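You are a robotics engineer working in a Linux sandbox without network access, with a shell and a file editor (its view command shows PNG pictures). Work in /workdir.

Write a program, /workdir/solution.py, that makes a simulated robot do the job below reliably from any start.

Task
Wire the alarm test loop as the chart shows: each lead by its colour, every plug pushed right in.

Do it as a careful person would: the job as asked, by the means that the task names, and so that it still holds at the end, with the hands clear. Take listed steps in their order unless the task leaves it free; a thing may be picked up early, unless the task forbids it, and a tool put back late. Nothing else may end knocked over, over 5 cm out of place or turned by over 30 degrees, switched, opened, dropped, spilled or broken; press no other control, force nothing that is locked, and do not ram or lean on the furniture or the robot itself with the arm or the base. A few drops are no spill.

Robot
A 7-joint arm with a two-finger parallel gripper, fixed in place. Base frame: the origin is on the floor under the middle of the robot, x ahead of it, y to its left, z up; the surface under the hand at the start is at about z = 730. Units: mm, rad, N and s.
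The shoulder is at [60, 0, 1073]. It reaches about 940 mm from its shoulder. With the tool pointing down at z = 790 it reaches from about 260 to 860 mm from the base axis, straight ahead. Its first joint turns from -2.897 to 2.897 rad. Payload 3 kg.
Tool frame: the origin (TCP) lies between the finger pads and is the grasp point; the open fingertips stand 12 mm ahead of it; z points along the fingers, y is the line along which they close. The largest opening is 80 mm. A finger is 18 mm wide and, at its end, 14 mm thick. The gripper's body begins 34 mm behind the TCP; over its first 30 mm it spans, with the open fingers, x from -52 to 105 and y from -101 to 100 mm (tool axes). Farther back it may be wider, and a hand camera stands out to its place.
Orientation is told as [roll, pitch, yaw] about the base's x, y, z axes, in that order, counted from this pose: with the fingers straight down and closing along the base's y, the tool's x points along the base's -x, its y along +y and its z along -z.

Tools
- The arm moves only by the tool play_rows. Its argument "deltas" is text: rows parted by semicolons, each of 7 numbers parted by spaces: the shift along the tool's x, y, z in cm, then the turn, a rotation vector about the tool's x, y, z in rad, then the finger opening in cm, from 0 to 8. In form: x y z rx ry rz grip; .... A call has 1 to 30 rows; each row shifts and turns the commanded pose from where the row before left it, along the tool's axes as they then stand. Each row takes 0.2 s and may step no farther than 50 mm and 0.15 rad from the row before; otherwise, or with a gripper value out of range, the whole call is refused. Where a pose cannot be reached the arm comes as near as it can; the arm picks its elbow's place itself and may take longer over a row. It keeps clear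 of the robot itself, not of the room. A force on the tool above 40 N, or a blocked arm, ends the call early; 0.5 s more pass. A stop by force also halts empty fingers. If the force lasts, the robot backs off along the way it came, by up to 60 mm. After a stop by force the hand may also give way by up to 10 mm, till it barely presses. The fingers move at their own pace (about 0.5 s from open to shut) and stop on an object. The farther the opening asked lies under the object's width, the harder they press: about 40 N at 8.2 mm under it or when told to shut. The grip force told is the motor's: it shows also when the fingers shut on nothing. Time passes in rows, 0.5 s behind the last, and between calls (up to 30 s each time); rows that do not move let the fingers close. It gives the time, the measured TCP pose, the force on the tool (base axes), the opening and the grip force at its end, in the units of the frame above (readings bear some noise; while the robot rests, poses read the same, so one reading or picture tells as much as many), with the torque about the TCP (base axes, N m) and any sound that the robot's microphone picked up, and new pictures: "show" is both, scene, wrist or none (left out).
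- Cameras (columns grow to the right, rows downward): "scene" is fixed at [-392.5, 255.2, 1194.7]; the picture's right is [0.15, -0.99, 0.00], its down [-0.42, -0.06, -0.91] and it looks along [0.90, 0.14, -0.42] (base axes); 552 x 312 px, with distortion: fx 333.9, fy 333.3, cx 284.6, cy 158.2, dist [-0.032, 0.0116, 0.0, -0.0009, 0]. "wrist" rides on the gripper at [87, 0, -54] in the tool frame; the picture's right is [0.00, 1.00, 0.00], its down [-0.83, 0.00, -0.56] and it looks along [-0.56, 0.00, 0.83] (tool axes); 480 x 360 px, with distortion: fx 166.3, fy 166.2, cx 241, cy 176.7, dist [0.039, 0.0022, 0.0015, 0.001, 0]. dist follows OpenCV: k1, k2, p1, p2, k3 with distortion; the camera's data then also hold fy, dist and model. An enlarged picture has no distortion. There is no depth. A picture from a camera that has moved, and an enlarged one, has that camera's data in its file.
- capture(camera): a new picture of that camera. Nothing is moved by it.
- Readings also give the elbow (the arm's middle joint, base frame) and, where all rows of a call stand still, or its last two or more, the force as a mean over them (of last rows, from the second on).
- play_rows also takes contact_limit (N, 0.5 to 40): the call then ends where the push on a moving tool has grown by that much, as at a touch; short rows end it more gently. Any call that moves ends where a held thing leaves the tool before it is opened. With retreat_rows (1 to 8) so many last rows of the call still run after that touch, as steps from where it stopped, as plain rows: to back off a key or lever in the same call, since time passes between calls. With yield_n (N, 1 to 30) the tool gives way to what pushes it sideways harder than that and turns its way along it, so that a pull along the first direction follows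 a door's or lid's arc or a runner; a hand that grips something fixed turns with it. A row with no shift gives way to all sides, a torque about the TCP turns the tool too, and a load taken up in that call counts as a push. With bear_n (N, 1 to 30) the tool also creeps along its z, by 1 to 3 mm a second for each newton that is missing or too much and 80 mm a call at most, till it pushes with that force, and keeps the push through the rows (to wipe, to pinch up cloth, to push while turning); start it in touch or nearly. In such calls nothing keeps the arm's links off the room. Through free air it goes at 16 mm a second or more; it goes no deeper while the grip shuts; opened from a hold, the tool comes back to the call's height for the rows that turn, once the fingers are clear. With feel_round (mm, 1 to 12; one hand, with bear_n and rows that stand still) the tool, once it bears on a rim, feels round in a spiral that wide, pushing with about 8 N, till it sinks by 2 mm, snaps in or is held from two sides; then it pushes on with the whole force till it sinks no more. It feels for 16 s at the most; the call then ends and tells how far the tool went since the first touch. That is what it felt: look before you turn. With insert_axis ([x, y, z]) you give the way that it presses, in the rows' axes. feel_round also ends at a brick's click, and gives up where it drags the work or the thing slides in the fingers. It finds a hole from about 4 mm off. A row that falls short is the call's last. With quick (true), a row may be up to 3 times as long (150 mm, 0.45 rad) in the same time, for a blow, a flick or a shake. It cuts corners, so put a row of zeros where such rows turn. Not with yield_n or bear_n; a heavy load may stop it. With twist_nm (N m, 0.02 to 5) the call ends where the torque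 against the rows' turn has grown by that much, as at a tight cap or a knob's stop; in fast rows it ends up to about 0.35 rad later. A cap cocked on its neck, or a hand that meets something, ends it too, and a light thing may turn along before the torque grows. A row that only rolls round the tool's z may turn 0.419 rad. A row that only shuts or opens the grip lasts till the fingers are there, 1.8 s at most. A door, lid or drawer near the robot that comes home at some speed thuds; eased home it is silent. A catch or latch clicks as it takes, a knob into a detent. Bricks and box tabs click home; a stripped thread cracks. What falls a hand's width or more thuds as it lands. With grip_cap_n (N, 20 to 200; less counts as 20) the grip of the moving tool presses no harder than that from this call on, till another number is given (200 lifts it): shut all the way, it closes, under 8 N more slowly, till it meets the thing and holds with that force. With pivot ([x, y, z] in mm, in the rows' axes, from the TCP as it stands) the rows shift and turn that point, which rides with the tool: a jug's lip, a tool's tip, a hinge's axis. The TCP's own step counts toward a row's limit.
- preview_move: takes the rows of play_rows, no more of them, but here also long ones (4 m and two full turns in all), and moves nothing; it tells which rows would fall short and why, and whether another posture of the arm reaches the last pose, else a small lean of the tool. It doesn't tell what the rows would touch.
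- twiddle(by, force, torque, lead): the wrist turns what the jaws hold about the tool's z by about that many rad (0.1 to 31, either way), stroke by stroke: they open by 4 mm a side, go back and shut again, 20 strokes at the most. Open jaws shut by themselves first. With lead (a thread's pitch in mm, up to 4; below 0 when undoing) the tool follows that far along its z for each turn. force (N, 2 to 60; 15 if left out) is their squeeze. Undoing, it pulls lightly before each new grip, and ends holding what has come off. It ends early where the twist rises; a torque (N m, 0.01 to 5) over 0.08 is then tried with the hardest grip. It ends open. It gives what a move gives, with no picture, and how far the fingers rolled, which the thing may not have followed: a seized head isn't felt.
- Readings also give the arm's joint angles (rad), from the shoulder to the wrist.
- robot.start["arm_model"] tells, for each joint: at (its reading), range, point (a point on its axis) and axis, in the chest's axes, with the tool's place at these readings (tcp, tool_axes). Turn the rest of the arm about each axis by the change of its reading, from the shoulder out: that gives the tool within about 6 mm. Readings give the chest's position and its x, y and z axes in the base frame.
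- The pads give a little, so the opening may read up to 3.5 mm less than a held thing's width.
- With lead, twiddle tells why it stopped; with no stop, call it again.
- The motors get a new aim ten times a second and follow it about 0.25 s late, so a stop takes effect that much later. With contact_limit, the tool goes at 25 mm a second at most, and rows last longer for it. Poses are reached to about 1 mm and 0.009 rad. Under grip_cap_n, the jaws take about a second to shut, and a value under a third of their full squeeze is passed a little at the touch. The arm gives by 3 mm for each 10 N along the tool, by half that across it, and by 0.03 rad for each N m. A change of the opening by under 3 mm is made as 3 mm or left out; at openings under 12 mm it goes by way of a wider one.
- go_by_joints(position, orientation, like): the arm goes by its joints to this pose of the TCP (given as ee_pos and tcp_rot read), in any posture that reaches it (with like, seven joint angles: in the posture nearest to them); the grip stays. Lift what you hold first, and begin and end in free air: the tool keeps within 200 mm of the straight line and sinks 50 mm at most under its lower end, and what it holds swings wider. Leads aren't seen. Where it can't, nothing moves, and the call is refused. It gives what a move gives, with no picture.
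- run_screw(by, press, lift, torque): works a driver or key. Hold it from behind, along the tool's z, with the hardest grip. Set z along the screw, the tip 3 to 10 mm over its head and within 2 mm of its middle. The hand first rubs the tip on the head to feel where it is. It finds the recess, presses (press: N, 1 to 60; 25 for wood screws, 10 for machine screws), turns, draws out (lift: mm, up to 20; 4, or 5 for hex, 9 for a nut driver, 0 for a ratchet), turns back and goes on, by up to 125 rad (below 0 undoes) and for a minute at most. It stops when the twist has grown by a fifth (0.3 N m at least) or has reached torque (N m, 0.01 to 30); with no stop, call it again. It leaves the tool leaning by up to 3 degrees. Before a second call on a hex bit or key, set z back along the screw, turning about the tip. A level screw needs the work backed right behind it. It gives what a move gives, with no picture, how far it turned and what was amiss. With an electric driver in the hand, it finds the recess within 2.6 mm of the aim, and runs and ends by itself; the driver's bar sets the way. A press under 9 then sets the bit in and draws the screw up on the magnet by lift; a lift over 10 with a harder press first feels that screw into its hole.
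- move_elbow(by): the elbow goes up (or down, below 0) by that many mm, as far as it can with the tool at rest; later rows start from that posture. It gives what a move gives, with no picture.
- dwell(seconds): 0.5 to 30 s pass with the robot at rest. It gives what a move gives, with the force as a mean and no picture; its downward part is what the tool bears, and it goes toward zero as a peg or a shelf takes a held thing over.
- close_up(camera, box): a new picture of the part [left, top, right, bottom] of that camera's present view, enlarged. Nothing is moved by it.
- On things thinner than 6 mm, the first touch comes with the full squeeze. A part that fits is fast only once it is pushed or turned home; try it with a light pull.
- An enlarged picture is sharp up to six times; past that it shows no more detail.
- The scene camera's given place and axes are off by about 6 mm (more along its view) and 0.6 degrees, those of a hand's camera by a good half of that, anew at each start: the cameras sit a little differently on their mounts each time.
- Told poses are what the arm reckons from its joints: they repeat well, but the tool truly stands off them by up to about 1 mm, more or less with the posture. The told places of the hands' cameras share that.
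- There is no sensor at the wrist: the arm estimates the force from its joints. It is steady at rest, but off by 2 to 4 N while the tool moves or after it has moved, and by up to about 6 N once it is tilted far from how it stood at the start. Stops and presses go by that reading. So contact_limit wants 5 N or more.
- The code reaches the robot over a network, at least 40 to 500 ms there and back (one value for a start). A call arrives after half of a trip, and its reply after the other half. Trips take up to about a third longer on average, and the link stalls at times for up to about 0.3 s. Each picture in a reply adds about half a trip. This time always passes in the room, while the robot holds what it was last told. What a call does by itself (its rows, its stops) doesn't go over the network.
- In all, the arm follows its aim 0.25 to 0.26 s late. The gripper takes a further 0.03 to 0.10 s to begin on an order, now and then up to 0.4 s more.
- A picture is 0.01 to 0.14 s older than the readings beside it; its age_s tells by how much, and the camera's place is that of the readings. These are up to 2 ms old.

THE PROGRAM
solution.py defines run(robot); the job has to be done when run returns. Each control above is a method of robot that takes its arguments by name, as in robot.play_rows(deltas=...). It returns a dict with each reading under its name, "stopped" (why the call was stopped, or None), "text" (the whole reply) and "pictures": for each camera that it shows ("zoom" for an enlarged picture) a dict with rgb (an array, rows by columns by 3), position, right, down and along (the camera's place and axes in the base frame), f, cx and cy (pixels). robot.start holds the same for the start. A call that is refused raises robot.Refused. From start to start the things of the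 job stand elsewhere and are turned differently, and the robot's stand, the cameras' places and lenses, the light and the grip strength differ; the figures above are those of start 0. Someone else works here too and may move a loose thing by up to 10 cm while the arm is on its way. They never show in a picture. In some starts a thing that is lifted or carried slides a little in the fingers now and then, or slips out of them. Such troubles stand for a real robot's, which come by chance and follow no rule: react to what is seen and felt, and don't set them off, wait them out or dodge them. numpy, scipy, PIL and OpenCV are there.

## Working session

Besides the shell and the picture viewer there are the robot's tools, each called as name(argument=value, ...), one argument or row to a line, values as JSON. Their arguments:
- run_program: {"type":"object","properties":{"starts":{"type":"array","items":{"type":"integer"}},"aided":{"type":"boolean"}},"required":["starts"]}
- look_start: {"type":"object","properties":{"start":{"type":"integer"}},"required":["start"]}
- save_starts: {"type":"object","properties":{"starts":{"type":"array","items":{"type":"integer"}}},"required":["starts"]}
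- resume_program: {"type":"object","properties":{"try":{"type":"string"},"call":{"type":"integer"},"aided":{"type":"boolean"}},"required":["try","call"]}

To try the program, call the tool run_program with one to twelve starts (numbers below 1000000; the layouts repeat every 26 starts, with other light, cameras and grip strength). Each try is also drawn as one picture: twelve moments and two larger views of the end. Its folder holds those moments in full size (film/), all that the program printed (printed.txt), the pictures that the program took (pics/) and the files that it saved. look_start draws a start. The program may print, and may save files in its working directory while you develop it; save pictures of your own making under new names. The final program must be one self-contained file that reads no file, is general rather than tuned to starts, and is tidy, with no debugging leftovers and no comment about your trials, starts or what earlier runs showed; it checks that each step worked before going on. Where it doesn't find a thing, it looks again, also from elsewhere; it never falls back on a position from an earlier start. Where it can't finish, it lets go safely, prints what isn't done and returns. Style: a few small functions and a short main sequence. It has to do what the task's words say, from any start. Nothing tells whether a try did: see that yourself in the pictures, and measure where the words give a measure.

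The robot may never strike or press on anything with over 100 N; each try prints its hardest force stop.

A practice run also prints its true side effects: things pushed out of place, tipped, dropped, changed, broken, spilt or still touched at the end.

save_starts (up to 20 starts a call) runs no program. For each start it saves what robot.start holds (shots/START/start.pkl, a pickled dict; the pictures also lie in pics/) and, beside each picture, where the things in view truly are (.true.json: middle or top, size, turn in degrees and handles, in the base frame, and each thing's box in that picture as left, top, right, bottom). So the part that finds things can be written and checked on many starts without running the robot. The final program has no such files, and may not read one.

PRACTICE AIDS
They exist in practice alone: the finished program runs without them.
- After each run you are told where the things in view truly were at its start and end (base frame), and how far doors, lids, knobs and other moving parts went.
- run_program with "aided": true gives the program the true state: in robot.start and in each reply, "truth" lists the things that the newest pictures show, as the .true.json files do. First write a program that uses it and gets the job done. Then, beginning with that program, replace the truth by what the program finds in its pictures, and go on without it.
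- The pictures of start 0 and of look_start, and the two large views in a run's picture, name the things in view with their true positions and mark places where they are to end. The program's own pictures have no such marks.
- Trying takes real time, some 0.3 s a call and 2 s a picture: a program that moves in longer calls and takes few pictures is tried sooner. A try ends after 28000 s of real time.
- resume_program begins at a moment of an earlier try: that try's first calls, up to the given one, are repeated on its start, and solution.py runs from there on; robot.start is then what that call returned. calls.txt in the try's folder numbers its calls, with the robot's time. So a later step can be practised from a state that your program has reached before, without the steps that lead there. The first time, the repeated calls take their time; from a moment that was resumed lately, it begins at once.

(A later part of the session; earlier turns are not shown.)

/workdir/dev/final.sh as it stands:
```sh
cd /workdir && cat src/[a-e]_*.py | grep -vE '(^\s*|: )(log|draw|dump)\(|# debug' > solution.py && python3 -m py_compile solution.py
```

```bash
cd /workdir; cat src/c_sight.py src/d_plan.py
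```

```text
# ---------------------------------------------------------------- colours and the chart

COLOURS = ('red', 'orange', 'yellow', 'green', 'blue')
HUES = np.array([-1.0, 22.0, 47.0, 145.0, 221.0])
DIMMEST = np.array([0.35, 0.7, 0.7, 0.3, 0.35])  # of each colour, as a share of the bench's brightness


def shades(rgb, white):
    """Hue, saturation and brightness, with white taken for neutral and of brightness one."""
    return np.moveaxis(cv2.cvtColor((rgb / white).astype(np.float32), cv2.COLOR_RGB2HSV), -1, 0)


def paint(rgb, white, dimmest=DIMMEST, palest=0.4):
    """For each pixel the index of the lead colour that it has, or -1."""
    hue, saturation, value = shades(rgb, white)
    off = abs((hue[..., None] - HUES + 180) % 360 - 180)
    colour = off.argmin(-1)
    return np.where((off.min(-1) < 28) & (saturation > palest) & (value > dimmest[colour]), colour, -1)


def read_chart(view, row):
    """The colour for each socket: the line across the chart's ten wire ends. None if unreadable."""
    wall = grid(np.arange(-330, 330), np.arange(90, 420))[..., [0, 2, 1]] + [0, 200, 0]
    points = row.to_base(wall)
    seen, rgb = view.sees(points), view.sample(points)
    if not seen.any():
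        return None
    white = np.median(rgb[seen & (rgb.sum(-1) >= np.percentile(rgb[seen].sum(-1), 70))], axis=0)
    votes = Counter()
    for line in np.where(seen, paint(rgb, white, DIMMEST * 0.7, 0.28), -1):
        runs, count = ndimage.label(line >= 0)
        runs = [np.nonzero(runs == n + 1)[0] for n in range(count)]
        runs = [run for run in runs if len(run) > 2]
        order = tuple(int(np.bincount(line[run]).argmax()) for run in runs)
        steps = np.diff([run.mean() for run in runs])
        if sorted(order) == sorted(2 * list(range(5))) and steps.max() < 2 * steps.min():
            votes[order] += 1
    best = votes.most_common(1)
    return best[0][0] if best and best[0][1] >= 4 else None


# ---------------------------------------------------------------- plugs and cords on the bench

RADIUS, HALF = 7.0, 14.0  # of a plug's barrel
PIN, BOOT = 30.0, 10.0  # lengths before and behind the barrel
CELLS = grid(np.arange(-500, 385), np.arange(-290, 0))  # the bench before the row

Plug = namedtuple('Plug', 'colour at yaw')


def frame(yaw):
    """Rows: ahead, to the left, up."""
    return turn('z', yaw).T


def lookup(cells, points):
    """A map of the bench at points of the row's frame; zero outside it."""
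    index = np.moveaxis(points[..., 1::-1] - CELLS[0, 0, 1::-1], -1, 0)
    return ndimage.map_coordinates(cells, index, order=1)


def bulky_things(colour, seen):
    """Where patches of one colour lie that are too wide to be part of a lead."""
    disc, solid = cv2.getStructuringElement(cv2.MORPH_ELLIPSE, (33, 33)), np.zeros(seen.shape, bool)
    for index in range(len(COLOURS)):
        patches = ndimage.binary_closing(colour == index, iterations=2) | ~seen
        solid |= cv2.morphologyEx(patches.astype(np.uint8), cv2.MORPH_OPEN, disc) > 0
    return ndimage.binary_dilation(solid & (colour >= 0), iterations=4)


class Bench:
    """The bench from above, in the row's frame: where each colour lies, and the plugs.

    plugged tells for each socket with a plug in it how far that stands out; plugs are the loose ones.
    A plug that is known to be fast may be partly hidden.
    """

    def __init__(self, views, row, white, chart, fast):
        gaps = [seat_gap(views, row, socket, colour, white, 0.55 if socket in fast else 0.8)
                for socket, colour in enumerate(chart)]
        self.plugged = {socket: gap for socket, gap in enumerate(gaps) if gap is not None}
        points = row.to_base(CELLS + RADIUS * UP)
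        far = np.array([np.where(v.sees(points), np.linalg.norm(points - v.eye, axis=-1), np.inf) for v in views])
        rgb = np.take_along_axis(np.array([v.sample(points) for v in views]), far.argmin(0)[None, ..., None], 0)[0]
        seen = np.isfinite(far.min(0))
        colour = np.where(seen & (CELLS[..., 1] < -3), paint(rgb, white), -1)
        self.bulky = bulky_things(np.where(seen, paint(rgb, white, DIMMEST * 0.4), -1), seen)
        colour[self.bulky] = -1
        self.masks = [(colour == c).astype(np.float32) for c in range(len(COLOURS))]
        self.dark = np.clip((0.6 - shades(rgb, white)[2]) * 5, 0, 1) * (colour < 0)
        self.rgb = rgb  # debug
        self.plugs = [plug for c in range(len(COLOURS))
                      for plug in self.find_plugs(c, [s for s in self.plugged if chart[s] == c])]
        self.cords = (colour >= 0).astype(np.float32)
        for plug in self.plugs:
            local = abs((CELLS - plug.at) @ frame(plug.yaw).T)
            self.cords[(local[..., 0] < HALF + 5) & (local[..., 1] < RADIUS + 4) & (colour == plug.colour)] = 0

    def likeness(self, colour, at, yaw):
        """How well a barrel with its boot and cord explains the map at each of the points."""
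        def share(cells, along, across):
            return lookup(cells, at[..., None, :] + grid(along, across).reshape(-1, 3) @ frame(yaw)).mean(-1)

        own = self.masks[colour]
        return (share(own, np.arange(-13, 14, 2), np.arange(-6, 7, 2))
                - 0.5 * share(own, np.arange(-12, 13, 3), [-13, -9, 9, 13])
                - 0.2 * share(own, [-17, 17, 20], [-5, 0, 5])
                + 0.2 * share(self.dark, [-18, -20, -22], [-1, 1]) + 0.2 * share(own, [-27, -30, -33], [0]))

    def find_plugs(self, colour, taken):
        """The loose plugs of the lead that has plugs in the taken sockets."""
        full = ndimage.gaussian_filter(self.masks[colour], 5)
        near, found = grid(np.arange(-9, 10, 1.5), np.arange(-9, 10, 1.5)).reshape(-1, 3), []
        for seed in CELLS[(full == ndimage.maximum_filter(full, 15)) & (full > 0.55)]:
            yaws = np.arange(0, 360, 12) * DEG
            scores = np.array([self.likeness(colour, seed + near, yaw) for yaw in yaws])
            turned, place = np.unravel_index(scores.argmax(), scores.shape)
            start = np.r_[(seed + near[place])[:2], yaws[turned]]
            score, (x, y, yaw) = climb(lambda p: self.likeness(colour, np.r_[p[:2], 0], p[2]), start, [1, 1, 0.08])
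            found.append((score, Plug(colour, np.array([x, y, RADIUS]), wrap(yaw))))
        plugs = []
        for score, plug in sorted(found, key=lambda f: -f[0]):
            plugged = any(abs(plug.at[0] - SOCKET_X[s]) < 25 and plug.at[1] > -20 - self.plugged[s] for s in taken)
            if score > 0.8 and not plugged and all(np.linalg.norm(plug.at - p.at) > 12 for p in plugs):
                plugs.append(plug)
        return plugs[:2 - len(taken)]

    def follow(self, colour, at, yaw, length):
        """Points 6 mm apart along a cord, from at onward, as far as it shows."""
        points, lost, swings = [], 0, np.arange(-40, 41, 5) * DEG
        soft = ndimage.gaussian_filter(self.masks[colour], 1)
        while len(points) * 6 < length and lost < 6:
            rays = np.array([at + np.outer(np.arange(3, 20, 2), heading(yaw + s)) for s in swings])
            cover = lookup(soft, rays).mean(-1) - 0.15 * abs(swings)
            yaw += swings[cover.argmax()]
            at = at + 6 * heading(yaw)
            lost = lost + 1 if lookup(self.masks[colour], at[None])[0] < 0.5 else 0
            points.append(at)
        return np.array(points[:len(points) - lost]).reshape(-1, 3)


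def climb(score, start, steps):
    """The best score near start, and where it is."""
    simplex = np.vstack([start, start + np.diag(steps)])
    best = optimize.minimize(lambda p: -score(p), start, method='Nelder-Mead',
                             options=dict(initial_simplex=simplex, xatol=0.01, fatol=1e-4, maxfev=300))
    return -best.fun, best.x


def silhouette(view, centre, axis):
    """The pixels that a barrel fills, seen from behind."""
    side = np.cross(axis, UP) / np.linalg.norm(np.cross(axis, UP))
    angles = np.arange(0, 360, 15) * DEG
    ring = np.outer(np.cos(angles), side) + np.outer(np.sin(angles), np.cross(side, axis))
    shape = np.zeros(view.rgb.shape[:2], np.uint8)
    for fill, ends in ((1, ((HALF, 6.85), (-HALF, 6.85))), (0, ((-HALF, 3.9), (-HALF - BOOT, 2.8)))):
        rims = np.vstack([centre + along * axis + radius * ring for along, radius in ends])
        cv2.fillConvexPoly(shape, cv2.convexHull(np.round(view.project(rims) * 16).astype(np.int32)), fill, shift=4)
    return shape


def fit_barrel(view, mask, pose_of, starts, steps, tries=1):
    """The numbers whose barrel (centre, axis = pose_of(numbers)) best fills the mask, and how well."""
    area = float(silhouette(view, *pose_of(starts[0])).sum()) + 1
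    gain = (2 * mask - 1).astype(np.float32)

    def score(numbers):
        return cv2.sumElems(gain * silhouette(view, *pose_of(numbers)))[0] / area

    tops = [climb(score, start, np.array(steps)) for start in sorted(starts, key=score)[-tries:]]
    _, numbers = climb(score, max(tops, key=lambda top: top[0])[1], np.array(steps) * 0.4)
    shape = silhouette(view, *pose_of(numbers)) > 0
    return numbers, mask[shape].mean() if shape.any() else 0.0


def seat_gap(views, row, socket, colour, white, least):
    """How far a barrel of that colour stands off the socket's face; None if the socket holds none."""
    home = row.sockets[socket] - HALF * row.inward
    view = min(views, key=lambda v: np.linalg.norm(v.eye - home)).around(home - 12 * row.inward, 36, 4)
    mask = paint(view.rgb, white, DIMMEST * 0.4) == colour
    (gap, aside), filled = fit_barrel(view, mask, lambda p: (home + row.axes @ [p[1], -p[0], 0], row.inward),
                                      [np.array([gap, 0.0]) for gap in range(0, 25, 2)], [1, 0.5])
    if 0.5 < filled < 0.9 or filled > 0.5 and not -3 < gap < 0.5: log('seat', socket, gap, aside, filled)
    return gap if filled > least and abs(aside) < 3 and -7 < gap < 25 else None

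# ---------------------------------------------------------------- room for the hand

Grasp = namedtuple('Grasp', 'cost at yaw lean roll opening')
Drag = namedtuple('Drag', 'cost at yaw lean shift')

HOIST, HIGH, CARRY = 500.0, 200.0, 95.0  # TCP heights: a lead hanging free, travelling, carrying a plug
HOVER = 55.0  # over a grasp
DEEP, SHALLOW, PRESSING = 1.6, 5.0, 1.7  # fingertip heights: on a free barrel, on one among cords, on a cord
FINGER_ROOM = 7.0  # between the fingers and the barrel's front
LEANS = np.array([10, 15, 20, 25]) * DEG
ROLLS = np.array([0, -8, 8, -14, -18, -22, -25]) * DEG
DROOP = 9 * DEG  # how far a hoisted plug may tip in the fingers
LAID_SPAN = 458.0  # from plug to plug of a lead that is laid out straight
LAST_RESORT = 40.0  # the cost of a move that disturbs another lead's cord


def tip_drop(lean):
    """How far the lowest edge of the fingertips lies under the TCP."""
    return 12 * np.cos(lean) + 9 * np.sin(lean)


def hold_point(lean):
    """Where along the barrel the TCP leaves the fingers room before the socket's face."""
    return HALF - FINGER_ROOM - 9 * np.cos(lean) - 12 * np.sin(lean)


def hold(lean, height=None):
    """A held plug: its barrel's middle in the tool frame, and the lean at which it is level."""
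    height = DEEP + tip_drop(lean) - RADIUS if height is None else height
    return np.r_[tool(0, lean).T @ [-hold_point(lean), 0, -height], lean]


def tcp_at(socket, held, roll, depth):
    """Where the TCP is when the held plug's tip is that deep in the socket."""
    return [SOCKET_X[socket], depth - HALF - PIN, SOCKET_HEIGHT] - tool(FACING, held[3], roll) @ held[:3]


def laying_path(landing):
    """Where the hand goes to lay a hanging lead from the landing on, and the yaw that it keeps."""
    yaw = landing.yaw + np.pi
    steps = ((35, HOIST), (35, 465), (70, 435), (155, 380), (275, 265))
    return [landing.at * [1, 1, 0] + [0, 10, height] + along * heading(yaw) for along, height in steps], yaw


def clearance(points, at, rot, opening):
    """How near the hand comes to the points. Its parts are boxes that reach back along the tool."""
    inner = opening / 2 if opening else -9
    back, front, near, far, tip = np.array([[-9, 9, inner, opening / 2 + 15, 12],
                                            [-11, 11, inner, opening / 2 + 32, -8],
                                            [-21, 21, -99, 101, -34],
                                            [-52, 0, -99, 22, -45],
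                                            [0, 105, -99, 28, -46]]).T
    x, y, z = ((points - at) @ rot).T[..., None]
    return np.max([back - x, x - front, near - abs(y), abs(y) - far, z - tip], 0).min(initial=99)


def ridge(xs, profile):
    """Points of a (y, z) profile, drawn out along the row."""
    return np.array([(x, y, z) for x in xs for y, z in profile], float)


DEVICES = np.vstack([
    ridge(np.arange(-330, 331, 6), [(-4, 10), (0, 25), (0, 42), (0, 58), (14, 70), (14, 81), (40, 96), (40, 110)]),
    ridge(np.arange(230, 303, 6), [(18, 88), (25, 96), (32, 106)]),
    ridge(np.arange(-540, -400, 6), [(-40, 15), (-40, 30), (-30, 44), (0, 44)])])
STUB = ridge([-4, 4], [(-44, 31), (-50, 29), (-56, 26), (-62, 22)])  # the stiff cord behind a seated plug


def cheapest(options):
    """The option whose first entry, its cost, is least; None if there is none."""
    return min(options, key=lambda option: option[0], default=None)


def plug_points(at, yaw):
    """Points on the upper half of a plug."""
    arc = np.array([[0, np.cos(a), np.sin(a)] for a in np.arange(0, 181, 45) * DEG])
    rings = [(along, RADIUS) for along in np.linspace(-HALF, HALF, 8)]
    rings += [(along, 3.4) for along in np.r_[-HALF - BOOT:-HALF:4, HALF + 4:HALF + PIN + 1:4]]
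    return at + np.vstack([radius * arc + [along, 0, 0] for along, radius in rings]) @ frame(yaw)


class Planner:
    """Chooses grasps and drags that the arm reaches and that keep the hand off other things.

    failed counts for each (socket, lean) how often a plug so held did not get in.
    """

    def __init__(self, arm, row, bench, chance, failed):
        self.arm, self.row, self.bench, self.chance, self.failed = arm, row, bench, chance, failed
        seated = [plug_points([SOCKET_X[s], -HALF - gap, SOCKET_HEIGHT], FACING) for s, gap in bench.plugged.items()]
        self.fixed = np.vstack([DEVICES, CELLS[::4, ::4][bench.bulky[::4, ::4]] + 30 * UP, *seated])

    def loose(self, but=None):
        return np.vstack([np.zeros((0, 3))] + [plug_points(p.at, p.yaw) for p in self.bench.plugs if p is not but])

    def free(self, at, yaw, lean, roll, opening, margin=3.0):
        return (self.arm.within_reach(*self.row.pose(at, yaw, lean, roll))
                and clearance(self.fixed, at, tool(yaw, lean, roll), opening) > margin)

    def roll_at(self, socket, held, depth=PIN, margin=2.0):
        """The least roll with which the held plug can be pushed that deep into the socket, or None."""
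        return next((roll for roll in ROLLS
                     if self.free(tcp_at(socket, held, roll, depth), FACING, held[3], roll, 24, margin)), None)

    def way_in(self, socket, held):
        """How deep the hand has room to push the plug as it now sits, and at what roll; or None."""
        rolls = ((depth, self.roll_at(socket, held, depth, 0.5)) for depth in (PIN, PIN - 3, PIN - 6))
        return next((way for way in rolls if way[1] is not None and held[3] < 35 * DEG), None)

    def regrasp(self, socket):
        """The way to take hold of the plug that is in a socket, or None."""
        for lean in LEANS[1:]:
            roll = self.roll_at(socket, hold(lean))
            if roll is not None:
                at = tcp_at(socket, hold(lean), roll, PIN - max(self.bench.plugged[socket], 0))
                return Grasp(0, at, FACING, lean, roll, 24)
        return None

    def cords_near(self, at, yaw, along, across):
        """The square millimetres of cord in a patch on both sides of a line."""
        return lookup(self.bench.cords, at + grid(along, np.r_[-across, across]) @ frame(yaw)).sum()

    def burial(self, plug, behind=LAST_RESORT):
        """The cost of lifting the plug if another cord lies over it, or just behind it."""
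        if (self.cords_near(plug.at, plug.yaw, np.arange(-12, 13), np.arange(0.5, 5)) > 12
                or self.cords_near(plug.at, plug.yaw, np.arange(HALF + 5, HALF + PIN - 3), np.array([0.5])) > 4):
            return LAST_RESORT
        tail = plug.at + grid(np.arange(-HALF - BOOT - 12, -HALF), [-0.5, 0.5]) @ frame(plug.yaw)
        return behind * (self.others_at(plug.colour, tail) > 7)

    def others_at(self, colour, points):
        """At how many of the points a cord of another colour shows."""
        return (lookup(self.bench.cords, points) - lookup(self.bench.masks[colour], points)).clip(0).sum()

    def grips(self, plug, lean, extra):
        """Each Grasp of the barrel that there is room for, the hand facing about as the plug points."""
        near = self.loose()
        near = near[np.linalg.norm(near - plug.at, axis=1) < 130]
        for skew, opening in product(np.array([0, -12, 12, -24, 24, -36, 36]) * DEG, (18, 21, 26, 32, 40)):
            yaw = plug.yaw + skew
            middle = plug.at + 7 * abs(skew) * heading(plug.yaw)
            cords = self.cords_near(middle, yaw, np.arange(-13, 12), np.arange(6, opening / 2 + 17))
            trapped = self.cords_near(middle, yaw, np.arange(-13, 12), np.arange(RADIUS + 1, opening / 2 + 1))
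            at = middle + hold_point(lean) * heading(yaw)
            at[2] = (SHALLOW if cords > 6 else DEEP) + tip_drop(lean)
            room = clearance(near, at, tool(yaw, lean), opening)
            if room > 1.8 and self.free(at, yaw, lean, 0, opening):
                cost = (abs(skew) * 7 + lean * 5 + opening * 0.02 + 0.4 * max(5 - room, 0) + extra
                        + (cords > 6) * (0.6 + 2 * lean + 3 * abs(skew)) + cords * 0.004 + trapped * 0.03)
                yield Grasp(cost, at, yaw, lean, 0.0, opening)

    def grasp(self, plug, socket, droop=0.0):
        """The best way to take the plug by its barrel so that it can go to the socket, or None.

        A grasp is preferred that still serves if the plug droops that much in the fingers.
        """
        options, buried = [], self.burial(plug)
        for lean in LEANS:
            roll = self.roll_at(socket, hold(lean))
            if roll is not None:
                risk = sum(self.way_in(socket, hold(lean) - [0, 0, 0, droop * part]) is None for part in (0.5, 1, 1.5))
                extra = buried + risk + 4 * abs(roll) + 2.5 * self.failed[socket, lean]
                options += [grip._replace(roll=roll) for grip in self.grips(plug, lean, extra)]
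        return cheapest(options)

    def any_grasp(self, plug):
        """The best way to take the plug, either way round, when its lead is only to be moved; or None."""
        ways, buried = (plug, plug._replace(yaw=plug.yaw + np.pi)), self.burial(plug, 4)
        return cheapest(grip for way, lean in product(ways, (0.0, LEANS[0])) for grip in self.grips(way, lean, buried))

    def crowding(self, colour, at, yaw):
        """The cost of laying a plug of that colour there, among the other things."""
        others = [plug_points(p.at, p.yaw)[::3] for p in self.bench.plugs if p.colour != colour]
        others = np.vstack([self.fixed[self.fixed[:, 1] < -45], np.full((1, 3), 999), *others])
        room = np.linalg.norm((others - at - 10 * heading(yaw))[:, :2], axis=1).min()
        under = self.others_at(colour, at + grid(np.arange(-24, 31, 2), np.arange(-24, 25, 2)) @ frame(yaw))
        return (0.06 * max(70 - room, 0) + 0.4 * max(42 - room, 0) + 0.007 * under + 0.02 * abs(at[1] + 150)
                + 0.4 * self.chance.random())

    def landings(self, colour, sockets):
        """(cost, socket, Plug): a lead's first socket, and where its far plug may then be laid."""
        for (socket, side), y, span in product(zip(sockets, (1, -1)), range(-128, -180, -6), (395, 370)):
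            ray = np.array([side * np.sqrt(span ** 2 - (y + 38) ** 2), y + 38, 0])
            landing = Plug(colour, ray + [SOCKET_X[socket], -38, RADIUS], np.arctan2(ray[1], ray[0]))
            path, yaw = laying_path(landing)
            if abs(landing.at[0]) < 300 and self.arm.within_reach(*self.row.pose(path[0], yaw, LEANS[0]), 12):
                yield self.crowding(*landing) + 0.06 * (395 - span), socket, landing

    def open_place(self, colour, turned):
        """Where a loose lead is best laid along the row: the far plug's landing, and the held plug's place.

        The hand is to face right, so a lead whose plug it holds turned round is laid from the right.
        """
        xs, yaw = ((140, 160, 180), 0.0) if turned else ((-275, -255, -235, -215), np.pi)
        places = grid(xs, np.arange(-134, -180, -8)).reshape(-1, 3) + RADIUS * UP
        span = LAID_SPAN * heading(yaw + np.pi)
        at = min(places, key=lambda p: self.crowding(colour, p, yaw) + self.crowding(colour, p + span, yaw + np.pi))
        return Plug(colour, at, yaw), at + span

    def drag(self, plug):
        """The best way to put the shut fingers on the plug's cord and draw it into the open, or None."""
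        stubs = np.vstack([STUB[:0], *(STUB + [SOCKET_X[s], 0, 0] for s in self.bench.plugged)])
        cord = self.bench.follow(plug.colour, plug.at - (HALF + BOOT) * heading(plug.yaw), plug.yaw + np.pi, 150)
        stances, holds = ((6 * DEG, 7), (14 * DEG, 4), (22 * DEG, 2.5), (22 * DEG, 6)), []
        for (count, point), yaw, (lean, inset) in product(enumerate(cord), np.arange(0, 181, 15) * DEG, stances):
            at = point - (12 * np.sin(lean) - 9 * np.cos(lean) + inset) * heading(yaw)
            at[2] = PRESSING + tip_drop(lean)
            if lookup(self.bench.masks[plug.colour], point[None])[0] > 0.5:
                patch = point + grid(np.arange(-inset - 2, 20 - inset), np.arange(-16, 17)) @ frame(yaw)
                squeeze = max(2 - clearance(stubs, at, tool(yaw, lean), 0), 0)
                cost = (0.5 * count + 3 * lean + abs(yaw - FACING) + (lean > 0.3) * 0.4 * inset
                        + 0.04 * self.others_at(plug.colour, patch) + LAST_RESORT * (squeeze > 0) + squeeze)
                holds.append((cost + self.chance.random(), at, yaw, lean))
        loose = self.loose()
        for cost, at, yaw, lean in sorted(holds, key=lambda hold: hold[0]):
            if self.free(at + 2 * UP, yaw, lean, 0, 0, 2.5) and clearance(loose, at, tool(yaw, lean), 0) > 2:
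                way = cheapest(self.ways_out(plug, at, yaw, lean))
                if way:
                    return Drag(cost + way[0], at, yaw, lean, way[1])
        return None

    def ways_out(self, plug, at, yaw, lean):
        """(cost, shift) of the straight drags that are free from this hold."""
        others, ways = self.loose(plug), []
        for angle, length in product(np.arange(0, 360, 22.5) * DEG, range(40, 131, 15)):
            shift = length * heading(angle)
            goal, path = plug.at + shift, np.outer(np.linspace(0.2, 1, 5), shift)
            astray = np.linalg.norm(goal[:2] - np.clip(goal[:2], [-320, -210], [290, -114]))
            if astray > 60 or not all(self.free(at + 2 * UP + step, yaw, lean, 0, 0, 2.5) for step in path):
                continue
            swept = (path[:, None] + [at, plug.at, plug.at + 30 * heading(plug.yaw)]).reshape(-1, 1, 3)
            bumps = (np.linalg.norm((others - swept)[..., :2], axis=-1).min(0) < 18).sum()
            crowd = (np.linalg.norm((others - goal)[:, :2], axis=-1) < 36).sum()
            ways.append((0.3 * astray + 0.04 * length + 0.04 * bumps + 0.05 * crowd
                         + 0.05 * max(shift @ heading(plug.yaw), 0) + self.chance.random(), shift))
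        return ways
```

```bash
cd /workdir; rm -rf dev/src_037; cp -r src dev/src_037; sh dev/final.sh; python3 -m pyflakes solution.py; awk 'length>120{print FILENAME": "FNR": "length}' solution.py; grep -nE 'log\(|draw\(|dump\(|debug|open\(|print\(' solution.py; wc solution.py; diff <(cat src/[a-e]_*.py) solution.py; grep -n '#' solution.py
```

```text
223:    light = np.log(view.sample(points).max(-1) + 8.0)
1153:        print('Not done: %s.' % words)
 1153  7563 59458 solution.py
369d368
<         self.rgb = rgb  # debug
461d459
<     if 0.5 < filled < 0.9 or filled > 0.5 and not -3 < gap < 0.5: log('seat', socket, gap, aside, filled)
768d765
<         log('row', row.numbers, fix[:3], misfit, sum(len(marks) for _, marks in sightings))
791d787
<         dump(self, views)
804d799
<         log('again', np.r_[x, y, yaw] - start, filled)
820d814
<         log('in hand', found[:3], found[3] / DEG, 'was', held[:3], held[3] / DEG, filled)
848d841
<         log('down', self.row.to_row(self.arm.pos) - at, self.arm.force)
850d842
<         log('gap', self.arm.gap)
861d852
<         log('dragged', self.here() - drag.at, self.arm.force, self.arm.gap)
878d868
<             log('hooked')
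922d911
<             log('way', way)
945d933
<         log('entered', self.depth(held), arm.force)
949d936
<             log('felt', self.depth(held), arm.force, arm.reply.get('heard'))
961d947
<             log('  push', gone, 'of', farthest, force, pitch, arm.reply.get('heard'))
970d955
<         if socket not in self.fast: log('no snap')
1011d995
<         log('failed', self.arm.reply['stopped'])
1129d1112
<         draw(bench, move)
1146d1128
<             log('FIRM', socket)
1158d1139
<         draw(bench)
21:SHOULDER = (60.0, 0.0, 0.0)  # from the chest
24:# ---------------------------------------------------------------- geometry
95:# ---------------------------------------------------------------- the arm
189:# ---------------------------------------------------------------- the row of sockets
191:DEVICE_PITCH, SOCKET_PAIR = 133.0, 58.0  # five devices, two sockets each
195:FACING = np.pi / 2  # the yaw that points into the sockets
279:# ---------------------------------------------------------------- colours and the chart
283:DIMMEST = np.array([0.35, 0.7, 0.7, 0.3, 0.35])  # of each colour, as a share of the bench's brightness
320:# ---------------------------------------------------------------- plugs and cords on the bench
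322:RADIUS, HALF = 7.0, 14.0  # of a plug's barrel
323:PIN, BOOT = 30.0, 10.0  # lengths before and behind the barrel
324:CELLS = grid(np.arange(-500, 385), np.arange(-290, 0))  # the bench before the row
462:# ---------------------------------------------------------------- room for the hand
467:HOIST, HIGH, CARRY = 500.0, 200.0, 95.0  # TCP heights: a lead hanging free, travelling, carrying a plug
468:HOVER = 55.0  # over a grasp
469:DEEP, SHALLOW, PRESSING = 1.6, 5.0, 1.7  # fingertip heights: on a free barrel, on one among cords, on a cord
470:FINGER_ROOM = 7.0  # between the fingers and the barrel's front
473:DROOP = 9 * DEG  # how far a hoisted plug may tip in the fingers
474:LAID_SPAN = 458.0  # from plug to plug of a lead that is laid out straight
475:LAST_RESORT = 40.0  # the cost of a move that disturbs another lead's cord
527:STUB = ridge([-4, 4], [(-44, 31), (-50, 29), (-56, 26), (-62, 22)])  # the stiff cord behind a seated plug
700:# ---------------------------------------------------------------- looking and getting about
703:LEAN_BIAS = 1.2 * DEG  # by which a barrel's outline overstates its droop
712:        self.fast = set()  # the sockets whose plug was heard to snap in
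819:# ---------------------------------------------------------------- handling the leads
821:ENTERED, STAYS = 18.0, 22.0  # depths of the pin: guided by its socket, safe to let go
822:PUSH, TUG = 25.0, 14.0  # N: the push that seats a plug, the hardest pull on a cord
1032:# ---------------------------------------------------------------- the job
1035:HOME_WITHIN = 1.5  # the widest gap that a seated plug may seem to show
1045:        self.freed = None  # the lead that the last move was to bring into the open
python3.13: No module named pyflakes
```

```bash
cd /workdir; cat > dev/unused.py <<'E'
import ast,sys,collections
src=open('/workdir/solution.py').read(); t=ast.parse(src)
uses=collections.Counter()
for n in ast.walk(t):
    if isinstance(n,ast.Name) and isinstance(n.ctx,ast.Load): uses[n.id]+=1
    if isinstance(n,ast.Attribute) and isinstance(n.ctx,ast.Load): uses[n.attr]+=1
for n in ast.walk(t):
    names=[]
    if isinstance(n,(ast.FunctionDef,ast.ClassDef)): names=[n.name]
    if isinstance(n,(ast.Import,ast.ImportFrom)): names=[(a.asname or a.name) for a in n.names]
    if isinstance(n,ast.Name) and isinstance(n.ctx,ast.Store): names=[n.id]
    if isinstance(n,ast.Attribute) and isinstance(n.ctx,ast.Store): names=[n.attr]
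    for x in names:
        if not uses[x] and x not in ('_','__init__','run'): print('unused',x,n.lineno)
for f in ast.walk(t):
    if isinstance(f,ast.FunctionDef):
        loads={n.id for n in ast.walk(f) if isinstance(n,ast.Name) and isinstance(n.ctx,ast.Load)}
        for n in ast.walk(f):
            if isinstance(n,ast.Name) and isinstance(n.ctx,ast.Store) and n.id not in loads and n.id!='_': print('local unused',f.name,n.id,n.lineno)
        for a in f.args.args:
            if a.arg not in loads and a.arg!='self': print('arg unused',f.name,a.arg)
        if f.end_lineno-f.lineno>22: print('long',f.name,f.end_lineno-f.lineno+1)
E
python3 dev/unused.py; grep -n -B3 '^# -----' solution.py | cut -c1-80
```

```text
21-SHOULDER = (60.0, 0.0, 0.0)  # from the chest
22-
23-
24:# ---------------------------------------------------------------- geometry
--
92-        return part
93-
94-
95:# ---------------------------------------------------------------- the arm
--
186-        return self.look([*corner, *(corner + size)])
187-
188-
189:# ---------------------------------------------------------------- the row o
--
276-    return Row(*fit.x[:4]), fit.x[4:], np.median(abs(fit.fun))
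277-
278-
279:# ---------------------------------------------------------------- colours a
--
317-    return best[0][0] if best and best[0][1] >= 4 else None
318-
319-
320:# ---------------------------------------------------------------- plugs and
--
459-                                      [np.array([gap, 0.0]) for gap in range
460-    return gap if filled > least and abs(aside) < 3 and -7 < gap < 25 else N
461-
462:# ---------------------------------------------------------------- room for 
--
697-        return ways
698-
699-
700:# ---------------------------------------------------------------- looking a
--
816-        return (found + [0, 0, 0, LEAN_BIAS] if filled > 0.8 and between_pad
817-
818-
819:# ---------------------------------------------------------------- handling 
--
1029-            self.let_go()
1030-
1031-
1032:# ---------------------------------------------------------------- the job
```

```bash
cd /workdir; echo "" >> src/c_sight.py; sh dev/final.sh; sed -n 456,465p solution.py; python3 dev/unused.py; cp solution.py dev/final_b.py; md5sum solution.py
```

```text
    view = min(views, key=lambda v: np.linalg.norm(v.eye - home)).around(home - 12 * row.inward, 36, 4)
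    mask = paint(view.rgb, white, DIMMEST * 0.4) == colour
    (gap, aside), filled = fit_barrel(view, mask, lambda p: (home + row.axes @ [p[1], -p[0], 0], row.inward),
                                      [np.array([gap, 0.0]) for gap in range(0, 25, 2)], [1, 0.5])
    return gap if filled > least and abs(aside) < 3 and -7 < gap < 25 else None


# ---------------------------------------------------------------- room for the hand

Grasp = namedtuple('Grasp', 'cost at yaw lean roll opening')
dc198646c81b50ad3a40e9e7cfa745e5  solution.py
```

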